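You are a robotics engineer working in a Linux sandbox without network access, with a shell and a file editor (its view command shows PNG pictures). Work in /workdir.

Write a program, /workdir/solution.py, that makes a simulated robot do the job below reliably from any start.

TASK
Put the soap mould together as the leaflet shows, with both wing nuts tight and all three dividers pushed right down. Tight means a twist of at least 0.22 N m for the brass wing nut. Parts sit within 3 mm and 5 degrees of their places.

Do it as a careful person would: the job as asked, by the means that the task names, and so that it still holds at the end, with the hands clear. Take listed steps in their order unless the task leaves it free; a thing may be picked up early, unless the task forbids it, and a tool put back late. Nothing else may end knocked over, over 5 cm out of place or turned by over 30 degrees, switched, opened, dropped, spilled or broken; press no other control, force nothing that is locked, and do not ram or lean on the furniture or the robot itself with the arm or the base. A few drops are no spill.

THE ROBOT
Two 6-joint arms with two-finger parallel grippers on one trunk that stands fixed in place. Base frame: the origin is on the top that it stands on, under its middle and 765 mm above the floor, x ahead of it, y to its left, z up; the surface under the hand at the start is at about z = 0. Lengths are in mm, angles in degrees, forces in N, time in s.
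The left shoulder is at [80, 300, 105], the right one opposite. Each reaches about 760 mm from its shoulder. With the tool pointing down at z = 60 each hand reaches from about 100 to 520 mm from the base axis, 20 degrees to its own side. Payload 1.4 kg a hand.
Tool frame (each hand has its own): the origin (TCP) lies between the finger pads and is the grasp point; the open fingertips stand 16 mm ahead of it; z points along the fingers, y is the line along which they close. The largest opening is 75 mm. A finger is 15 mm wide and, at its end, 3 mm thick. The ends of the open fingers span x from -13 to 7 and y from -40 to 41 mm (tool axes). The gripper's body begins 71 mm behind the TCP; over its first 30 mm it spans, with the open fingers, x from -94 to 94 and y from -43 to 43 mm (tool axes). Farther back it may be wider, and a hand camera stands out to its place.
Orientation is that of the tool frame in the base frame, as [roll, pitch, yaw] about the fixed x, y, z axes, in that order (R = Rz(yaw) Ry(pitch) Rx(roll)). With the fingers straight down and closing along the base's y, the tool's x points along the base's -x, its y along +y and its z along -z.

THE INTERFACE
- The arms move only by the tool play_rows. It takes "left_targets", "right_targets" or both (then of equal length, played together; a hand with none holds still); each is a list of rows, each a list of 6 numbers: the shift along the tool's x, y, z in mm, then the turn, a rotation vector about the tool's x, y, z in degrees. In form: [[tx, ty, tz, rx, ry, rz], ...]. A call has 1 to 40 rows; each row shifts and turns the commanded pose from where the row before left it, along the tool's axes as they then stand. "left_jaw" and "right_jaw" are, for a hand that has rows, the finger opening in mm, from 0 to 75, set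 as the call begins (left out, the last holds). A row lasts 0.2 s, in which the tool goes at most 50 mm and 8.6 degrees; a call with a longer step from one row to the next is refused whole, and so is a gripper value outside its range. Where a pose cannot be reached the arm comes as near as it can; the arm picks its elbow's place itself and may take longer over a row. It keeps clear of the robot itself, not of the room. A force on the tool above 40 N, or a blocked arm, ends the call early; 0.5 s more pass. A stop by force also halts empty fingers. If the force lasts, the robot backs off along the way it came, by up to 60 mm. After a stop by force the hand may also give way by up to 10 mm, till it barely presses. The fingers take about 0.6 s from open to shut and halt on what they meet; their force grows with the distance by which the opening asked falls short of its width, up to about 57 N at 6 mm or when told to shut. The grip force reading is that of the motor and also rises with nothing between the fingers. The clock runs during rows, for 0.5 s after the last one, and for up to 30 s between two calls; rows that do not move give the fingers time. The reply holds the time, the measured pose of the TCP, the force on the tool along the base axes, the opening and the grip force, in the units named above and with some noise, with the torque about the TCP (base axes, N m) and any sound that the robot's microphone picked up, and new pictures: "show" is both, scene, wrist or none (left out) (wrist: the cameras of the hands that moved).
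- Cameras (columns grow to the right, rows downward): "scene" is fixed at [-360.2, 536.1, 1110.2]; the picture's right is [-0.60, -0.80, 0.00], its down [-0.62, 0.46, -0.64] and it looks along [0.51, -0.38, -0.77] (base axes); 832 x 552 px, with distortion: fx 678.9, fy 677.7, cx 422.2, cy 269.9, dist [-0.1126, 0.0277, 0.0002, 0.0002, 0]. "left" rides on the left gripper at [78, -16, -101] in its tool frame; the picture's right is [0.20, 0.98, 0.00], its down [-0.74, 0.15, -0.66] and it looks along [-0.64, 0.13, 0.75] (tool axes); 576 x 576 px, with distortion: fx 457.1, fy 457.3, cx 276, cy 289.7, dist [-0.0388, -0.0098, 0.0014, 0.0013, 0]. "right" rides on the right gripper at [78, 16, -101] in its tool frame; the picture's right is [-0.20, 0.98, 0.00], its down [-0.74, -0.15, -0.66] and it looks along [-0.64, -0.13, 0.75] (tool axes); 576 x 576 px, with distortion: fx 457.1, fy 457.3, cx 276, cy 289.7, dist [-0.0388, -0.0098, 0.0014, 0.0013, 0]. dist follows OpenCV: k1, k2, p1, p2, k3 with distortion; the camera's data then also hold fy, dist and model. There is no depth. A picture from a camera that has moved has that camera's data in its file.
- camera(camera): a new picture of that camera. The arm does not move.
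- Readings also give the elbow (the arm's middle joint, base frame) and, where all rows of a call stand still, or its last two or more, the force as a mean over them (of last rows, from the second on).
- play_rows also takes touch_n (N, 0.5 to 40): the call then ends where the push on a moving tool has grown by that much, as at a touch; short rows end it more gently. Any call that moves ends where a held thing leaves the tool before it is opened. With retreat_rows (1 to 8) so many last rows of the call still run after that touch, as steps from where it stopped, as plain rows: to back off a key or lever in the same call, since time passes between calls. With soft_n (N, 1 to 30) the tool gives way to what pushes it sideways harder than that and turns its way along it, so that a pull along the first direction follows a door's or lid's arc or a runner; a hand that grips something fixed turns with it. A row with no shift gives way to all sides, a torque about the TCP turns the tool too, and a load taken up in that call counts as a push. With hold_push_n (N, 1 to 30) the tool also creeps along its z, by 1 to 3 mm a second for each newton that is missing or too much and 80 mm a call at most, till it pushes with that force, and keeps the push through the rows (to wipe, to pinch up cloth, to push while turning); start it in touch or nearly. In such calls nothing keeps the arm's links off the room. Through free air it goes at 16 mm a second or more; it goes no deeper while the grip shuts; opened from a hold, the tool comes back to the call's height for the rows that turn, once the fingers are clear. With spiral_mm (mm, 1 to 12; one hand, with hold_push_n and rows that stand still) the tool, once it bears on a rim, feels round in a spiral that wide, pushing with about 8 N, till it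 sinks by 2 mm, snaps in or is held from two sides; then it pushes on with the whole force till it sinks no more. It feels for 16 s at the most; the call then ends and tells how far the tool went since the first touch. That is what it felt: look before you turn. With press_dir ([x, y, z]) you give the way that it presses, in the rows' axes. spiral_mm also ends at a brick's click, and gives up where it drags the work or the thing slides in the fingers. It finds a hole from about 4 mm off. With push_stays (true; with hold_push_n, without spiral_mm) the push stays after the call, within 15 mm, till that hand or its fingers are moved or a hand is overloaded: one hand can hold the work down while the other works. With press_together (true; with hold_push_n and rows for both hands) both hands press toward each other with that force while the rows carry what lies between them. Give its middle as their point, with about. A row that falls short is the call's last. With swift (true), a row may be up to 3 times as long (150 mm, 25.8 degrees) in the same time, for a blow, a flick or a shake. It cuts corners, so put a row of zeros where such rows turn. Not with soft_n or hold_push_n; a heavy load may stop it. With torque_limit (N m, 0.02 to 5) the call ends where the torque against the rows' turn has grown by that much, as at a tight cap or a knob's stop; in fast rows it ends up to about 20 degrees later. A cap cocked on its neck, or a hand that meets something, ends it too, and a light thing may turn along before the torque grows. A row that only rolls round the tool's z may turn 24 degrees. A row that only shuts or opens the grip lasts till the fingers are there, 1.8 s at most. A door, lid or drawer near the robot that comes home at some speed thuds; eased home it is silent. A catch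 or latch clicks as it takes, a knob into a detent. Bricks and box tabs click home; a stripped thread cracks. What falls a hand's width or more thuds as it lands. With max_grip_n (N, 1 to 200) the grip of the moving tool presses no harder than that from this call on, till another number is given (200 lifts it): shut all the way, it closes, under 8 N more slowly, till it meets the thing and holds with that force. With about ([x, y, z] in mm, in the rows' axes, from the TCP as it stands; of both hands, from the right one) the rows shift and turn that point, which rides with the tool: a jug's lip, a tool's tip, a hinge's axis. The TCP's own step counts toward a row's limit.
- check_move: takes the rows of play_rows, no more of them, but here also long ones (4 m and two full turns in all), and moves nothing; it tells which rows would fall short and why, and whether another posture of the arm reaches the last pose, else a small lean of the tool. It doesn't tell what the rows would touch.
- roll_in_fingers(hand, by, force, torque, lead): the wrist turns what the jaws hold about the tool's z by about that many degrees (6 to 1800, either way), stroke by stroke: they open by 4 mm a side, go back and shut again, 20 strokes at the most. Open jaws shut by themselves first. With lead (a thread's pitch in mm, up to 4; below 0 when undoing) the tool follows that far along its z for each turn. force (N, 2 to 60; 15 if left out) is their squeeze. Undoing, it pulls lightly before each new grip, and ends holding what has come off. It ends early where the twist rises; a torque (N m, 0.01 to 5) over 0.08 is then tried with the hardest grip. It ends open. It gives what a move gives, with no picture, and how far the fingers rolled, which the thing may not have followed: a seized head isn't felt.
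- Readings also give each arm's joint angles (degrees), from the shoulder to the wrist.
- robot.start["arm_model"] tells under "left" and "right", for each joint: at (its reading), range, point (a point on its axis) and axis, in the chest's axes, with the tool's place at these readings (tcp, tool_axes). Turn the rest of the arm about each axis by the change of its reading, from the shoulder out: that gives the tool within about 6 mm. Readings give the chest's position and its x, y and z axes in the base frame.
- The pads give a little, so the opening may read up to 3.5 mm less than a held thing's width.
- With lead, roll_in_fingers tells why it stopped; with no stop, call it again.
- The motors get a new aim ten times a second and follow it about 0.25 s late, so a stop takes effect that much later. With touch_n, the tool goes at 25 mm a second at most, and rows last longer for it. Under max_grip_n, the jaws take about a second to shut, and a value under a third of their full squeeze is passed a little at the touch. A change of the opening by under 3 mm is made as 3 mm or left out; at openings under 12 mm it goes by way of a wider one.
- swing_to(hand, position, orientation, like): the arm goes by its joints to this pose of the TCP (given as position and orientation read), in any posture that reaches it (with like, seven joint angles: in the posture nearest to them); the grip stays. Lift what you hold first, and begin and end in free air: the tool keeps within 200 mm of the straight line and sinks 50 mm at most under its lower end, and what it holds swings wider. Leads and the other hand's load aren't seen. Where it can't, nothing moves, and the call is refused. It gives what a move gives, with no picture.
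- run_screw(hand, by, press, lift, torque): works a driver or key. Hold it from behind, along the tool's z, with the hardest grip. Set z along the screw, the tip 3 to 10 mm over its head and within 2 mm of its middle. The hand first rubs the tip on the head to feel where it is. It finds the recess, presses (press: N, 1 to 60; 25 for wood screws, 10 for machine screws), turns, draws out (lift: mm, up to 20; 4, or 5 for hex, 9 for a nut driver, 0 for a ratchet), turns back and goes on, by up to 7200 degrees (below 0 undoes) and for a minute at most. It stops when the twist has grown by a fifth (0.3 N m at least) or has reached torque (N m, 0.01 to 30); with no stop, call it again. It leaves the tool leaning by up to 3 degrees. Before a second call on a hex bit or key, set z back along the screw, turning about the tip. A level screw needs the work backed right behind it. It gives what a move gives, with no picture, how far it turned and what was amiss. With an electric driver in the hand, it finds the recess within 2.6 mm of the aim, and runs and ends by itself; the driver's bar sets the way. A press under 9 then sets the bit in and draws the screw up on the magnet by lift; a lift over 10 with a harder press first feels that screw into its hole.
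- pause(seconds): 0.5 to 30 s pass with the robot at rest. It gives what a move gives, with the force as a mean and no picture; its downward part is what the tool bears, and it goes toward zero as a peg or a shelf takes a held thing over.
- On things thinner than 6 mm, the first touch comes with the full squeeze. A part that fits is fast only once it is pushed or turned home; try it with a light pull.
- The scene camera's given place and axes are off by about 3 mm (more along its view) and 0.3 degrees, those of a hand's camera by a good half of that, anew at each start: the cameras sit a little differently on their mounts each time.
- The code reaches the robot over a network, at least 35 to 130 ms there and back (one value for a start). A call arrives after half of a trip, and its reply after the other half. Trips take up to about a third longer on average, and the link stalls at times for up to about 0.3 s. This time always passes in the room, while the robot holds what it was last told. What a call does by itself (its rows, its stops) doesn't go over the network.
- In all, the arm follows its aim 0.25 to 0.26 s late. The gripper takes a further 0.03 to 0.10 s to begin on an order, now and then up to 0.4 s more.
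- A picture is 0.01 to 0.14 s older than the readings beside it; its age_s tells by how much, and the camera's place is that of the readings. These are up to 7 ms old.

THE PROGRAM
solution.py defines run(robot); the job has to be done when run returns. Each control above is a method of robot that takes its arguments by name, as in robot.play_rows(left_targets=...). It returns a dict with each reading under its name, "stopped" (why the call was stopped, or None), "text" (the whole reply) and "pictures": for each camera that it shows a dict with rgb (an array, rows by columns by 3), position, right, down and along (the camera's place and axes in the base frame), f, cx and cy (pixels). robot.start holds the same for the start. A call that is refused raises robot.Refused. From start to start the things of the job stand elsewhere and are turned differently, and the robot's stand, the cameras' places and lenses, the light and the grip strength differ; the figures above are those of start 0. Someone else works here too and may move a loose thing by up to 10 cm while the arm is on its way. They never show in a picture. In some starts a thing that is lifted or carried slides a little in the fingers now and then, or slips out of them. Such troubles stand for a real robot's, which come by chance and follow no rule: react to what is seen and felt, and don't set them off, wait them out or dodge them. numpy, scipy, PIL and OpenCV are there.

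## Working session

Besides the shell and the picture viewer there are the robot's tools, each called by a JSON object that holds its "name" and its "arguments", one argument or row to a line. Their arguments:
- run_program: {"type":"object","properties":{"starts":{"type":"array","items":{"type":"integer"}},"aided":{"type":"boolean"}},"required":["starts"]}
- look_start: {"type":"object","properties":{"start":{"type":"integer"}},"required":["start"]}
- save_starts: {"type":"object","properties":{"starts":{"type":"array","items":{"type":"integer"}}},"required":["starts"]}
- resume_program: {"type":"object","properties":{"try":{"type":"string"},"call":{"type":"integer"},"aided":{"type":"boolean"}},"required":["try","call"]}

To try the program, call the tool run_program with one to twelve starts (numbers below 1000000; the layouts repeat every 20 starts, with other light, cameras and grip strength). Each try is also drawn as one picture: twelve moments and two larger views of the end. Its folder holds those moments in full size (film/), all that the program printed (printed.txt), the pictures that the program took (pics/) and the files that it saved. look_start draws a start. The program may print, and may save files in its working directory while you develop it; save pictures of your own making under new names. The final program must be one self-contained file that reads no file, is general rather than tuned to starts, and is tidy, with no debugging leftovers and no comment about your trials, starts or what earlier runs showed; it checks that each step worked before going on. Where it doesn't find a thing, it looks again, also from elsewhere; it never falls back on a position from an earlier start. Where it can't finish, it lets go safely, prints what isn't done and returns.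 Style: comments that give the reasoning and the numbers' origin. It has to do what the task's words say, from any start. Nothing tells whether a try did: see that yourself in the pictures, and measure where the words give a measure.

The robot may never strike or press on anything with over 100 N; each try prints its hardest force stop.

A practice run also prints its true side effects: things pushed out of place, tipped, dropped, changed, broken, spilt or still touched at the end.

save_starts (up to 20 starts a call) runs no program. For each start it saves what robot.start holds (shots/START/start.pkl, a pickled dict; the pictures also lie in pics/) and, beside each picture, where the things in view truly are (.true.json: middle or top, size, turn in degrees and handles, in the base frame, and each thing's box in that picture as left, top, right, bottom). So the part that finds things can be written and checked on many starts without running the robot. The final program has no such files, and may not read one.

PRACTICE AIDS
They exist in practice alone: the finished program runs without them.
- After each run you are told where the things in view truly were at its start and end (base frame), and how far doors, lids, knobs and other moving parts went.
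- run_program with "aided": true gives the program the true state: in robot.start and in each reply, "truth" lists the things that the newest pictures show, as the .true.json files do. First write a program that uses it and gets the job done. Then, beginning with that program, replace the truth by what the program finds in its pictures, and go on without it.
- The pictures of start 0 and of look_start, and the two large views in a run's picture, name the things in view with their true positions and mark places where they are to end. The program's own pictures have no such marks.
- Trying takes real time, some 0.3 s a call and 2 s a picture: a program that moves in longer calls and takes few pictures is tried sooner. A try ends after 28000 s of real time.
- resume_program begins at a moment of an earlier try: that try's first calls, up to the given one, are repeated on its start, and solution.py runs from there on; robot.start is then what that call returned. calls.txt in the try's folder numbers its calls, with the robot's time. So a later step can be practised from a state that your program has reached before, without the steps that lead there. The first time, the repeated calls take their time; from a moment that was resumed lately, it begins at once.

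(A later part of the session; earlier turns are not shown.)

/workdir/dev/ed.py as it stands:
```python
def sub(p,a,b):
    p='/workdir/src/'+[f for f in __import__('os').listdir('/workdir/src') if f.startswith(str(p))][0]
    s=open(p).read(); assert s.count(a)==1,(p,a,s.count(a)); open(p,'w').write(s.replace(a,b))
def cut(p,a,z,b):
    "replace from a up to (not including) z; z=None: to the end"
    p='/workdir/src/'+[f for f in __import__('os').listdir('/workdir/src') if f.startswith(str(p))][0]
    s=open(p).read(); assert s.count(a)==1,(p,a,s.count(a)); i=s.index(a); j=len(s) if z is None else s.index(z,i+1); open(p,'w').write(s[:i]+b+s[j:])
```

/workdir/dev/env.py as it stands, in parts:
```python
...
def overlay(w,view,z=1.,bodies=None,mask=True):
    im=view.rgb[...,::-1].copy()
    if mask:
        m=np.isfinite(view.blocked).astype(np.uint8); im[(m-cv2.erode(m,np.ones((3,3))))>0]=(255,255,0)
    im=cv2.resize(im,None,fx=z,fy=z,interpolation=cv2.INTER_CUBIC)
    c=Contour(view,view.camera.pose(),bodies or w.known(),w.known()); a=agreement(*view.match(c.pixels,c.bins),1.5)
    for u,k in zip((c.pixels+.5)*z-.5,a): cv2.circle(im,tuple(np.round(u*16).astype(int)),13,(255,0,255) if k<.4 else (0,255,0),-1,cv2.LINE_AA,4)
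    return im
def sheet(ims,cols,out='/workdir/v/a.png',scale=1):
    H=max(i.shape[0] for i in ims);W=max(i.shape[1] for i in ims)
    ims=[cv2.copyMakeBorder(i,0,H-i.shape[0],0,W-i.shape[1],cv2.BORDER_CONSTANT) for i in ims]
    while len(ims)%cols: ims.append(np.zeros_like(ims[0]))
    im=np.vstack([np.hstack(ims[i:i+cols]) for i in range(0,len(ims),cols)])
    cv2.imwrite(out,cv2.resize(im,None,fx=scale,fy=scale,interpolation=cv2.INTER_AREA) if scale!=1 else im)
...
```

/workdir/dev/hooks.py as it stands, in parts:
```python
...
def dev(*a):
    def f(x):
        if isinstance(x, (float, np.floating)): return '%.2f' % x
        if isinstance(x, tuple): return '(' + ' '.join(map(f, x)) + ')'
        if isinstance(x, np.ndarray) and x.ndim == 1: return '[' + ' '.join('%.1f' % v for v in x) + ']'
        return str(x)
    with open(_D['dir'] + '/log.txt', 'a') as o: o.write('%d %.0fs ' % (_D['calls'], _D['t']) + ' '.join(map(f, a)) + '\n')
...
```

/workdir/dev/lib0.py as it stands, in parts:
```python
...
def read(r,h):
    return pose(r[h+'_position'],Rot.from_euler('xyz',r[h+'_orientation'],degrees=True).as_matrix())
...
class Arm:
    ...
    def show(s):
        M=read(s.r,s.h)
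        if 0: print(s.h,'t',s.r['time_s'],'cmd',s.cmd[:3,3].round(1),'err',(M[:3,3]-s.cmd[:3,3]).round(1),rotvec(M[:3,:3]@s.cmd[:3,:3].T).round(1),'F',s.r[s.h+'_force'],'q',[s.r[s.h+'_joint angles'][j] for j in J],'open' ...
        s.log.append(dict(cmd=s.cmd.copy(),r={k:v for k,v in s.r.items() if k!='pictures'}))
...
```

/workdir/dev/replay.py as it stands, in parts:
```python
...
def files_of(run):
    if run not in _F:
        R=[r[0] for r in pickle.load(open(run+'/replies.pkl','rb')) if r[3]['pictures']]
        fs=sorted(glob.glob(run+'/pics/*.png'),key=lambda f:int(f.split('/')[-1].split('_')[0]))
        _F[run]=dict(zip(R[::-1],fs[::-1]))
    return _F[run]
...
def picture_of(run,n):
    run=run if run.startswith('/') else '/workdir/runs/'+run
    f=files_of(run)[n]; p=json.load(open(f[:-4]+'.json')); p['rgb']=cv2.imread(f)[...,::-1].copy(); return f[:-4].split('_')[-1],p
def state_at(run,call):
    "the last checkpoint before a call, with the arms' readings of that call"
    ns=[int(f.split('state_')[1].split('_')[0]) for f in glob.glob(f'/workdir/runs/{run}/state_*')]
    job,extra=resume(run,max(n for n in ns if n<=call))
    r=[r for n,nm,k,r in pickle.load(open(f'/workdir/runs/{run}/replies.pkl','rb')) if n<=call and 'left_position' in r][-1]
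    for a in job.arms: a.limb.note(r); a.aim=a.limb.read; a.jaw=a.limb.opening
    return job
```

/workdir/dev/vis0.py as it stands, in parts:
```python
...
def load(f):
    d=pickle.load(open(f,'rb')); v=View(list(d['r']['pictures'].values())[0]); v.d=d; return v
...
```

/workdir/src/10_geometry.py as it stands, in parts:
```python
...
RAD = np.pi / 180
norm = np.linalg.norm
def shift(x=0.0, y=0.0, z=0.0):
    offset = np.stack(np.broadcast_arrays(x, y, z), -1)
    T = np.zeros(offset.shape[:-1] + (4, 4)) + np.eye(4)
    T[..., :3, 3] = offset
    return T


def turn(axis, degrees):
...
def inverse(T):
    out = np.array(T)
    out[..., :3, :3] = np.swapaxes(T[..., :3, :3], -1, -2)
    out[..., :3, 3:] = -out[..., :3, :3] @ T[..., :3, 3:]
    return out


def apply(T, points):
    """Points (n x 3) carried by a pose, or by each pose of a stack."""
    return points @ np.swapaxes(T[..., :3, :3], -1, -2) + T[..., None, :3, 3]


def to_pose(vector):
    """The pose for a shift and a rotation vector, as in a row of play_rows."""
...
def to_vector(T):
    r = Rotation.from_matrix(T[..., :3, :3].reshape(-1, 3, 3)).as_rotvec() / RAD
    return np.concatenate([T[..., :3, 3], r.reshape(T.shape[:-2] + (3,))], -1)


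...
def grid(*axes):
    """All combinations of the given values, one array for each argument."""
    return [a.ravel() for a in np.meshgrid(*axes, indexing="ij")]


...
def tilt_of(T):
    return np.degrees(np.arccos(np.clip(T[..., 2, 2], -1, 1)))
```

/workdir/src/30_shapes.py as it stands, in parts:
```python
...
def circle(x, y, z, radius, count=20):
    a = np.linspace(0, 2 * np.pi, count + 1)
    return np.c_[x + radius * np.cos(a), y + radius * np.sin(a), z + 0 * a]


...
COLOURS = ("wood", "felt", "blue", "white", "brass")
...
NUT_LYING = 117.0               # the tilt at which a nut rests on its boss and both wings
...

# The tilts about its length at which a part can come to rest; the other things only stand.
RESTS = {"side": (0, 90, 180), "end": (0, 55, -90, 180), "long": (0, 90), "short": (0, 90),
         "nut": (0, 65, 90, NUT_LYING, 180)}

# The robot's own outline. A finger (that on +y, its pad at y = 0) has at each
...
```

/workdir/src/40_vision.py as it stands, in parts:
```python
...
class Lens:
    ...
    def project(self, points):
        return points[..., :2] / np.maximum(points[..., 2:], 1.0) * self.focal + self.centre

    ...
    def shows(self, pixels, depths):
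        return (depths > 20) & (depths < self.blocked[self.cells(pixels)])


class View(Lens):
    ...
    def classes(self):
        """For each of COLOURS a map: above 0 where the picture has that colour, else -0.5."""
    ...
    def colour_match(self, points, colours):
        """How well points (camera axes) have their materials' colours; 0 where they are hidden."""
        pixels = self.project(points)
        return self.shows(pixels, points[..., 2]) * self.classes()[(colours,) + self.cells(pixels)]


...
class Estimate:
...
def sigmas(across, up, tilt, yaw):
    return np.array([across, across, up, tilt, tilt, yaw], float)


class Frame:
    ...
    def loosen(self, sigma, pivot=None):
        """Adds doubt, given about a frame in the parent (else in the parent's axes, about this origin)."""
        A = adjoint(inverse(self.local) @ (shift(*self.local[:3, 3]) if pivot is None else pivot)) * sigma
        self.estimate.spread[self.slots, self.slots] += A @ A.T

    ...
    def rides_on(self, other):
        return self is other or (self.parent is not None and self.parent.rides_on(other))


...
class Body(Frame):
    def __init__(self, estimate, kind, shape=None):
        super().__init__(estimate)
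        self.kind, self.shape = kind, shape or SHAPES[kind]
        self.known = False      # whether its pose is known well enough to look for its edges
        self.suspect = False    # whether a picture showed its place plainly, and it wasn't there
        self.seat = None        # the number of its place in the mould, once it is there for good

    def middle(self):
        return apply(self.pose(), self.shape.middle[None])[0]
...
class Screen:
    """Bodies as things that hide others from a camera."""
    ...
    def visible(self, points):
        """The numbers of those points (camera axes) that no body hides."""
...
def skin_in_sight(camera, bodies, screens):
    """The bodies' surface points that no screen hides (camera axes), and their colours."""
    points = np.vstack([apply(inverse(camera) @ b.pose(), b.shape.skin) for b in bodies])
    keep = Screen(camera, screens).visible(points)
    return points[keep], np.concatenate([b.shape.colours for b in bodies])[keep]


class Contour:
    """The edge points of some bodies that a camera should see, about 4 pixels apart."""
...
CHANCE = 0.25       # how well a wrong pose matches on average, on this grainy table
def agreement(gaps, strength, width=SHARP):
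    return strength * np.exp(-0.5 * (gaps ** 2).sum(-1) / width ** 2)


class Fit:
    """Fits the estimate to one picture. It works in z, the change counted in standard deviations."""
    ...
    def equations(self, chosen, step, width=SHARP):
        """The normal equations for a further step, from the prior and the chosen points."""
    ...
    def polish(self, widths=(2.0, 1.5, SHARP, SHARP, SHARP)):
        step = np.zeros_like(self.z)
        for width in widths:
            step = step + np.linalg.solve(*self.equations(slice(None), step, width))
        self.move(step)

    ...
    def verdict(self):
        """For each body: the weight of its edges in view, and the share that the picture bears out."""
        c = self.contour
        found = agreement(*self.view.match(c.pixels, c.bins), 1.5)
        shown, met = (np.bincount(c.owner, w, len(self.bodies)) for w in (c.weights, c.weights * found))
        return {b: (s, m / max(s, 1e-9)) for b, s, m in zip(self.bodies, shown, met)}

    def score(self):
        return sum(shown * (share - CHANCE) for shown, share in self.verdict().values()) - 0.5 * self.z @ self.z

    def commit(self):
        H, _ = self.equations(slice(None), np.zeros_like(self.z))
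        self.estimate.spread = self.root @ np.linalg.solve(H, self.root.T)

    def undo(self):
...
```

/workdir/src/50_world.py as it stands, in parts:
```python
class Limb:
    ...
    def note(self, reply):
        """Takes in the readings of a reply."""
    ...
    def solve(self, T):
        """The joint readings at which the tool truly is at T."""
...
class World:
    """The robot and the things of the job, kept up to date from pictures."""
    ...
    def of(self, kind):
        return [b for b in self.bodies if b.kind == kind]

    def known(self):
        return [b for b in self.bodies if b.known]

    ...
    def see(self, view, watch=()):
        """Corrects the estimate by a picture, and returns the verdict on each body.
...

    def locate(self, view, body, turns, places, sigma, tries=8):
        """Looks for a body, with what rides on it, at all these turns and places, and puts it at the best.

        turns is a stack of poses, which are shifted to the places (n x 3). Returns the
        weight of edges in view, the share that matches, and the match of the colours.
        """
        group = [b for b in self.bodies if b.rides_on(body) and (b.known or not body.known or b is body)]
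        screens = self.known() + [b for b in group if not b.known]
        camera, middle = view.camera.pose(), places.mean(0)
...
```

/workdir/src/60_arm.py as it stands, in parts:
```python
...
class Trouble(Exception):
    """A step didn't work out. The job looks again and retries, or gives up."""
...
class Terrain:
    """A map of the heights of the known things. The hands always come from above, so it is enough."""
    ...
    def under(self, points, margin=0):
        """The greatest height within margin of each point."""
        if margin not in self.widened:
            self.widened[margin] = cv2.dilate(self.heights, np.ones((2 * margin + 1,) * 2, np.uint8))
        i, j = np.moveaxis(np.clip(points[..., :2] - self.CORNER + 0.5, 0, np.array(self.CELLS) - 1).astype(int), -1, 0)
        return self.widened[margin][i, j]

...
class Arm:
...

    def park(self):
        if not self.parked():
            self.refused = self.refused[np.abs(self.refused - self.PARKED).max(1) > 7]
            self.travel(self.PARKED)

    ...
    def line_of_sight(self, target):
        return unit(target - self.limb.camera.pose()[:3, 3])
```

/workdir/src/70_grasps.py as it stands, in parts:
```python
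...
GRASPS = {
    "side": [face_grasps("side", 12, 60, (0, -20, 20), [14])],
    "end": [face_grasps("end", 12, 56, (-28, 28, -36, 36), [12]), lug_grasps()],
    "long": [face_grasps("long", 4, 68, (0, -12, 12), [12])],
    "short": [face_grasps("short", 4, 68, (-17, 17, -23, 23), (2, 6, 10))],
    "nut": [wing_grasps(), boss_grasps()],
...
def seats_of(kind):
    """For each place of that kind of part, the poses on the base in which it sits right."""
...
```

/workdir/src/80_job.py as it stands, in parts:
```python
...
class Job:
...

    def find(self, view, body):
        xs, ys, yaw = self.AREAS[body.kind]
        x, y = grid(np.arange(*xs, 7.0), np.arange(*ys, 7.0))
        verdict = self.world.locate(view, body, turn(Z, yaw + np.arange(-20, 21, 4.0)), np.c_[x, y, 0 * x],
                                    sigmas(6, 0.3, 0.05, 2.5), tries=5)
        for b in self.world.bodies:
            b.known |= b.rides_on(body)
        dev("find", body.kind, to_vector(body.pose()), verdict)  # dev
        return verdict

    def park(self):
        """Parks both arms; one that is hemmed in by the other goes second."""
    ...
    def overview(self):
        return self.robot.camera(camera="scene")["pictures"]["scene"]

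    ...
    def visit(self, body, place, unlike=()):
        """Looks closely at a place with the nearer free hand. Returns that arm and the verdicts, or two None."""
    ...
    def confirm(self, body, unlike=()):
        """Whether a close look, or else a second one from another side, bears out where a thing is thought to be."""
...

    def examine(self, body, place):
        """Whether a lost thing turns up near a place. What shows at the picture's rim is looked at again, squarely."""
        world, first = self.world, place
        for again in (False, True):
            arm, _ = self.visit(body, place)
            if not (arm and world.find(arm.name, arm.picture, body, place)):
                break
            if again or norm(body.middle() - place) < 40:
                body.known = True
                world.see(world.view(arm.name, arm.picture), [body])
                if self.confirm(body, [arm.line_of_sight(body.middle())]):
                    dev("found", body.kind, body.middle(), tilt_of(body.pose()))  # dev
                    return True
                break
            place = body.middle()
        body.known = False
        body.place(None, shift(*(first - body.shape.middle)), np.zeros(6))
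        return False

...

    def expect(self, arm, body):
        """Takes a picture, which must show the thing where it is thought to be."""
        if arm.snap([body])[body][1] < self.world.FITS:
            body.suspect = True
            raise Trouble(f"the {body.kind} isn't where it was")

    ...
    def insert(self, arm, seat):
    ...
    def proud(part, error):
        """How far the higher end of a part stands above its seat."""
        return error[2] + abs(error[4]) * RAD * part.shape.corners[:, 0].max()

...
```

```bash
cd /workdir && cp -r src src_018 && python3 - <<'E'
exec(open('dev/ed.py').read())
sub(40,'''    def score(self):
        return sum(shown * (share - CHANCE) for shown, share in self.verdict().values()) - 0.5 * self.z @ self.z

    def commit(self):
        H, _ = self.equations(slice(None), np.zeros_like(self.z))
        self.estimate.spread = self.root @ np.linalg.solve(H, self.root.T)
''','''    def spread(self):
        """The doubt that is left after this fit."""
        H, _ = self.equations(slice(None), np.zeros_like(self.z))
        return self.root @ np.linalg.solve(H, self.root.T)

    def commit(self):
        self.estimate.spread = self.spread()
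''')
sub(40,'''        self.seat = None        # the number of its place in the mould, once it is there for good
''','''        self.seat = None        # the number of its place in the mould, once it is there for good
        self.fast = False       # whether a thread holds it on the base
''')
cut(50,'    def locate(self',None,'''    def sinking(self, body):
        """How deep a body reaches into the table or a known thing; negative if it floats."""
        points = apply(body.pose(), np.vstack([body.shape.points, body.shape.skin]))
        return max([-points[:, 2].min()] + [b.shape.depth(apply(inverse(b.pose()), points)).max()
                                            for b in self.known() if not b.rides_on(body)])


class Still:
    """A camera as it stood when it took a picture."""

    def __init__(self, camera):
        self.stood = camera.pose()

    def pose(self):
        return self.stood

    def motion(self):
        return np.zeros((6, Estimate.SIZE))


class Hunt:
    """Finds a body, with what rides on it, whose pose isn't known.

    In one picture, wood grain and parallel edges can pass for a part; in two from different sides they don't.
    """

    def __init__(self, world, body):
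        self.world, self.body = world, body
        self.group = [b for b in world.bodies if b.rides_on(body)]
        self.others = [b for b in world.known() if b not in self.group]
        self.views, self.poses = [], []

    def guess(self, view, turns, places, spacing, count):
        """The most promising distinct poses among all turns (poses) shifted to all places (n x 3).

        For speed, the outline and the colours of each turn are moved about as they are.
        """
        camera, middle, scores = view.camera.pose(), places.mean(0), []
        moves = ((places - middle) @ camera[:3, :3]).astype(np.float32)[:, None]
        for T in turns:
            self.body.place(None, shift(*middle) @ T, np.zeros(6))
            c = Contour(view, camera, self.group, self.group, anywhere=True)
            i = np.arange(len(c.points))[::len(c.points) // 110 + 1]
            points = c.points[i].astype(np.float32) + moves
            pixels = view.project(points)
            found = view.shows(pixels, points[..., 2]) * (agreement(*view.match(pixels, c.bins[i]), 2.0) - CHANCE)
            skin, colours = (a[::len(a) // 110 + 1] for a in skin_in_sight(camera, self.group, self.group))
            scores.append(found @ c.weights[i] / max(c.weights[i].sum(), 1e-9)
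                          + 0.7 * view.colour_match(skin.astype(np.float32) + moves, colours).mean(1))
        order = np.argsort(-np.ravel(scores))[:3000]
        poses, chosen = shift(*places[order % len(places)].T) @ turns[order // len(places)], []
        corners = self.body.shape.corners[::5]
        while len(poses) and len(chosen) < count:
            chosen.append(poses[0])
            poses = poses[norm(apply(poses, corners) - apply(poses[0], corners), axis=-1).max(1) > spacing]
        return chosen

    def fit(self, view):
        """Fits the body alone to a picture. Returns a score, the weight of edges in view, and whether it fits."""
        estimate, body, screens = self.world.estimate, self.body, self.group + self.others
        own = np.zeros_like(estimate.spread)
        own[body.slots, body.slots] = estimate.spread[body.slots, body.slots]
        fit = Fit(estimate, view, self.group, screens, own)
        fit.search(self.group, 300)
        fit.polish()
        estimate.spread[body.slots, body.slots] = fit.spread()[body.slots, body.slots]
        body.loosen(sigmas(1.2, 1.2, 0.5, 0.5))     # by that much the cameras of two pictures may disagree
        shown, share = np.transpose(list(fit.verdict().values()))
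        shown, share = shown.sum(), shown @ share / max(shown.sum(), 1e-9)
        match = view.colour_match(*skin_in_sight(view.camera.pose(), self.group, screens))
        colour = match.sum() / max(np.count_nonzero(match), 1)
        return (shown * (share - World.FITS + 0.7 * colour) - 0.25 * fit.z @ fit.z, shown,
                share > World.FITS + 0.05 and colour > -0.2)

    def choose(self, view, poses, sigma):
        """Leaves the body at that pose which, fitted to one picture, does best. Returns whether it fits."""
        results = []
        for T in poses:
            self.body.place(None, T, sigma)
            results.append((*self.fit(view), self.body.pose()))
        _, shown, fits, T = max(results, key=lambda result: result[0])
        self.body.place(None, T, sigma)
        return fits and shown > World.ENOUGH

    def brass_spots(self, view):
        """Middles of the brass patches that no known nut explains, taken to lie 15 mm up."""
        camera, height = view.camera.pose(), 15.0
        mask = ((view.classes()[COLOURS.index("brass")] > 0) & np.isinf(view.blocked)).astype(np.uint8)
        for body in self.others:
            points = apply(inverse(camera) @ body.pose(), body.shape.corners)
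            if body.kind == "nut" and points[:, 2].min() > 20:
                outline = cv2.convexHull(view.project(points).astype(np.int32))
                cv2.fillConvexPoly(mask, outline, 0)
                cv2.polylines(mask, [outline], True, 0, 7)
        # Glints split a patch, so pieces within about 10 mm are joined.
        pixel = (camera[2, 3] - height) / view.focal[0] * 1.2
        size = int(10 / pixel) | 1
        count, labels = cv2.connectedComponents(cv2.dilate(mask, np.ones((size, size), np.uint8)))
        found = []
        for k in range(1, count):
            v, u = np.nonzero(mask * (labels == k))
            ray = camera[:3, :3] @ np.r_[((u.mean(), v.mean()) - view.centre) / view.focal, 1]
            depth = (height - camera[2, 3]) / min(ray[2], -1e-3)
            found.append((len(u) * (depth / view.focal[0]) ** 2, camera[:3, 3] + depth * ray))
        # A nut shows 200 to 700 mm^2, of which glints and shade may take most.
        return [place for area, place in found if 40 < area < 1600 and -50 < place[0] < 560 and abs(place[1]) < 620]

    def resting_guesses(self, view, near):
        """Poses in which the body may rest: a nut at the brass patches, all else as far off as it can have got."""
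        shape, nut = self.body.shape, self.body.kind == "nut"
        centres, offsets = [near], np.arange(-120, 121, 6.0)
        if nut:
            spots = sorted(self.brass_spots(view), key=lambda spot: norm(spot - near))
            centres, offsets = spots[:1] + centres * bool(not spots or norm(spots[0] - near) > 12), offsets[14:27] / 2.4
        ground = Terrain(self.others)
        ground.widened[0] = cv2.medianBlur(ground.heights.clip(0, 255).astype(np.uint8), 31)
        x, y = grid(offsets, offsets)
        poses = []
        for centre, tilts in itertools.product(centres, RESTS.get(self.body.kind, [[0]])):
            yaw, tilt = grid(np.arange(0, 360, min(8 / shape.radius / RAD, 15)), tilts)
            turns = turn(Z, yaw) @ turn(X, tilt) @ shift(*-shape.middle)
            turns = shift(z=-apply(turns, shape.corners)[..., 2].min(1)) @ turns
            places = np.c_[centre[0] + x, centre[1] + y, 0 * x][np.hypot(x, y) < 1.1 * offsets[-1]]
            places[:, 2] = ground.under(places)
            poses += self.guess(view, turns, places, 6 if nut else 12, 6)
        return poses

    def frozen(self, name, picture, scale):
        """A view in which the edges of known things don't count, with those edges and how well each shows."""
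        view = self.world.view(name, picture, scale)
        view.camera = Still(view.camera)
        c = Contour(view, view.camera.pose(), self.others, self.others)
        if self.body.kind != "nut":
            for pixel in c.pixels:
                cv2.circle(view.blocked, tuple(map(int, pixel + 0.5)), 2, 0.0, -1)
        return view, c.points, c.weights * (agreement(*view.match(c.pixels, c.bins), 1.5) - World.FITS)

    def add(self, name, picture, near):
        """Takes in one more picture and leaves the body at the likeliest pose.

        Returns how many more pictures bear that pose out than speak against it.
        """
        body, results = self.body, []
        # The guesses lie some 3 pixels apart in the coarse picture.
        coarse = self.frozen(name, picture, 1.0 if name == "scene" else 0.6 if body.kind == "nut" else 0.36)[0]
        self.views.insert(0, self.frozen(name, picture, 1.0 if name == "scene" else 0.75))
        angle = min(4 / body.shape.radius / RAD, 9)
        for T in self.poses + self.resting_guesses(coarse, near):
            body.place(None, T, sigmas(3, 4, 1.5 * angle, angle) if body.kind in RESTS else sigmas(6, 0.3, 0.05, 2.5))
            if body.kind in RESTS:
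                body.loosen((0, 0, 0, 9, 0, 0), T @ shift(*body.shape.middle))
            self.fit(coarse)
            total, votes = 0.0, 0
            for view, edges, showing in self.views:
                score, shown, fits = self.fit(view)
                # Known edges that it would hide must not show.
                total += score - showing.sum() + showing[Screen(view.camera.pose(), self.group).visible(edges)].sum()
                votes += (shown > World.ENOUGH) * (1 if fits else -1)
            amiss = max(abs(self.world.sinking(body)) - 4, 0)
            results.append((total - amiss, votes * (amiss < 4), body.pose()))
        results.sort(key=lambda result: -result[0])
        self.poses = [T for _, _, T in results[:6]]
        body.place(None, self.poses[0], sigmas(2, 1.5, angle / 2, angle / 2) if body.kind in RESTS else sigmas(3, 0.3, 0.05, 1))
        dev("  find?", body.kind, near, body.middle(), tilt_of(body.pose()), results[0][1], np.array([r[0] for r in results[:5]]))  # dev
        return results[0][1]
''')
sub(30,'''# The tilts about its length at which a part can come to rest; the other things only stand.
RESTS = {"side": (0, 90, 180), "end": (0, 55, -90, 180), "long": (0, 90), "short": (0, 90),
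         "nut": (0, 65, 90, NUT_LYING, 180)}
''','''# The tilts about its length at which a part can come to rest: standing, lying, and leaning on something.
# The other things only stand.
RESTS = {"side": [(0, 180), (90,), (45, 70, 110, 135)],
         "end": [(0, 180), (55, -90), (-50, 90, -130)],
         "long": [(0,), (90,), (30, 60, 120, 150)],
         "short": [(0,), (90,), (30, 60, 120, 150)],
         "nut": [(0, 180), (65, 90, NUT_LYING)]}
''')
cut(80,'    def find(self, view, body):','    def park(self)','''    def find(self, view, body):
        xs, ys, yaw = self.AREAS[body.kind]
        x, y = grid(np.arange(*xs, 7.0), np.arange(*ys, 7.0))
        hunt = Hunt(self.world, body)
        poses = hunt.guess(view, turn(Z, yaw + np.arange(-20, 21, 4.0)), np.c_[x, y, 0 * x], 12, 5)
        body.suspect = not hunt.choose(view, poses, sigmas(6, 0.3, 0.05, 2.5))
        for b in hunt.group:
            b.known = True
        dev("find", body.kind, to_vector(body.pose()), body.suspect)  # dev

''')
cut(80,'    def examine(self','    def expect(self','''    def examine(self, body, place, patience=1):
        """Whether a lost thing turns up near a place; it gives up after `patience` looks that show nothing."""
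        hunt, first, unlike = Hunt(self.world, body), place, []
        while patience and len(unlike) < 5:
            arm, _ = self.visit(body, place, unlike)
            if arm is None:
                break
            votes = hunt.add(arm.name, arm.picture, place)
            if votes > 1:
                body.known = True
                self.world.see(self.world.view(arm.name, arm.picture), [body])
                dev("found", body.kind, body.middle(), tilt_of(body.pose()))  # dev
                return True
            patience -= votes < 1
            place = body.middle() if votes > 0 else first
            unlike.append(arm.line_of_sight(place))
        body.place(None, shift(*(first - body.shape.middle)), np.zeros(6))
        return False

    def search(self, body):
        """Finds a thing anew: where the overview hints at it, where it was last, and then all over the table."""
        last = body.middle() * (1, 1, 0) + (0, 0, 20)
        body.known, body.seat = False, None
        self.park()
        Hunt(self.world, body).add("scene", self.overview(), last)
        x, y = grid((130, 280, 430), np.arange(-450, 451, 150.0))
        places = [body.middle(), last, *sorted(np.c_[x, y, 0 * x + 20], key=lambda place: norm(place - last))]
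        if not any(self.examine(body, place, 2 if number < 2 else 1) for number, place in enumerate(places + [last])):
            raise Trouble(f"the {body.kind} is lost")
        if body.kind in GRASPS:
            self.note_seat(body)

    def note_seat(self, part):
        """If a part stands in one of its seats, it rides on the base from now on. Returns whether it does."""
        base = self.world.base
        for number, seats in enumerate(seats_of(part.kind)):
            errors = to_vector(inverse(base.pose() @ seats) @ part.pose())
            seat, error = min(zip(seats, errors), key=lambda pair: abs(pair[1][5]))
            if norm(error[:2]) < 3 and proud(part, error) < 3 and norm(error[3:5]) < (12 if part.kind == "nut" else 5):
                if part.kind == "nut":
                    part.place(base, seat @ to_pose(error * (0, 0, 1, 0, 0, 1)), sigmas(0.4, 0.7, 1, 2))
                else:
                    part.place(base, seat @ to_pose(error * (1, 0.5, 0, 0, 0, 0)), sigmas(0.4, 0.4, 0.3, 0.1))
                    part.seat = number
                return True
        return False

    def review(self):
        """Makes sure of every thing that is missing or that a picture has cast doubt on."""
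        for body in self.world.bodies:
            if body is not self.world.leaflet and body not in (self.left.load, self.right.load):
                if not body.known or (body.suspect and not body.fast and not self.confirm(body)):
                    self.search(body)
                body.suspect = False

''')
E
cat > dev/t21.py <<'E'
exec(open('/workdir/dev/replay.py').read())
def test(run,calls,kind,idx=None,near=None):
    job=state_at(run,calls[0]); w=job.world
    for b in w.bodies: b.fast=False
    body=[b for b in w.of(kind) if not b.known][0] if idx is None else w.of(kind)[idx]
    near=body.middle()*(1,1,0)+(0,0,20) if near is None else np.array(near,float); body.known=False
    R={n:r for n,nm,k,r in pickle.load(open(f'/workdir/runs/{run}/replies.pkl','rb'))}
    hunt=Hunt(w,body); ims=[]
    for n in calls:
        r=[R[k] for k in R if k<=n and 'left_position' in R[k]][-1]
        for a in job.arms: a.limb.note(r)
        name,p=picture_of(run,n); w.see(w.view(name,p)); t=time.time()
        v=(Hunt(w,body) if name=='scene' else hunt).add(name,p,near)
        print(n,name,open('/tmp/rp/log.txt').read().splitlines()[-1].split('find?')[1],'%.0fs'%(time.time()-t))
        if v>0 or name=='scene': near=body.middle()
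        body.known=True; ims.append(overlay(w,w.view(name,p),bodies=[body],mask=False)[:552,:576]); body.known=False
    return ims
if __name__=='__main__':
    print(sorted(files_of('/workdir/runs/018_start1'))[:25])
    ims=test('018_start1',[125,129,133,139],'side')+test('018_start3',[113,117,121,132],'side')
    test('018_start1',[32,38,41],'nut');test('018_start1',[52,56,63],'nut',near=(225,-269,15))
    sheet(ims,4,scale=.6)
E
python3 dev/t21.py
```

```text
[4, 8, 9, 13, 17, 21, 25, 32, 38, 41, 45, 52, 56, 63, 68, 70, 74, 80, 88, 92, 93, 97, 98, 105, 107]
125 scene  side [274.3 53.3 20.0] [190.9 113.6 26.4] 138.31 1 [4.7 4.3 4.3 4.1 2.3] 12s
129 left  side [190.9 113.6 26.4] [241.1 53.2 26.4] 91.40 1 [24.6 10.9 7.8 7.5 7.2] 15s
133 left  side [241.1 53.2 26.4] [241.1 53.4 26.6] 93.39 2 [53.2 39.8 36.7 34.0 29.5] 16s
139 left  side [241.1 53.4 26.6] [241.0 53.2 26.5] 90.06 3 [74.1 74.1 73.8 73.4 54.1] 15s
113 scene  side [320.6 25.8 20.0] [278.9 -83.9 47.4] 138.44 -1 [0.3 0.1 -0.0 -0.0 -0.1] 15s
117 left  side [278.9 -83.9 47.4] [361.2 11.8 30.3] 173.20 1 [-0.0 -2.5 -2.7 -3.7 -5.9] 15s
121 left  side [361.2 11.8 30.3] [384.3 31.0 18.0] 105.74 2 [38.2 23.4 14.9 13.8 13.5] 16s
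132 left  side [384.3 31.0 18.0] [384.2 30.1 18.5] 105.86 3 [59.6 59.6 59.4 50.4 39.2] 16s
32 scene  nut [252.6 -199.1 20.0] [226.4 -181.1 18.9] 2.21 0 [0.7 0.2 0.2 0.2 0.2] 1s
38 right  nut [226.4 -181.1 18.9] [232.3 -176.4 16.8] 98.37 1 [23.7 23.6 23.2 23.0 17.4] 1s
41 right  nut [232.3 -176.4 16.8] [231.4 -176.5 17.2] 90.40 2 [51.7 51.7 51.6 51.2 51.2] 2s
52 right  nut [225.0 -269.0 15.0] [223.1 -267.0 17.1] 91.72 1 [22.2 21.4 14.4 11.4 8.3] 1s
56 right  nut [223.1 -267.0 17.1] [223.1 -267.1 16.9] 90.68 2 [42.9 42.8 42.6 41.7 41.1] 2s
63 right  nut [223.1 -267.1 16.9] [223.1 -266.8 17.3] 90.86 3 [59.5 59.5 59.5 59.4 59.2] 2s
```

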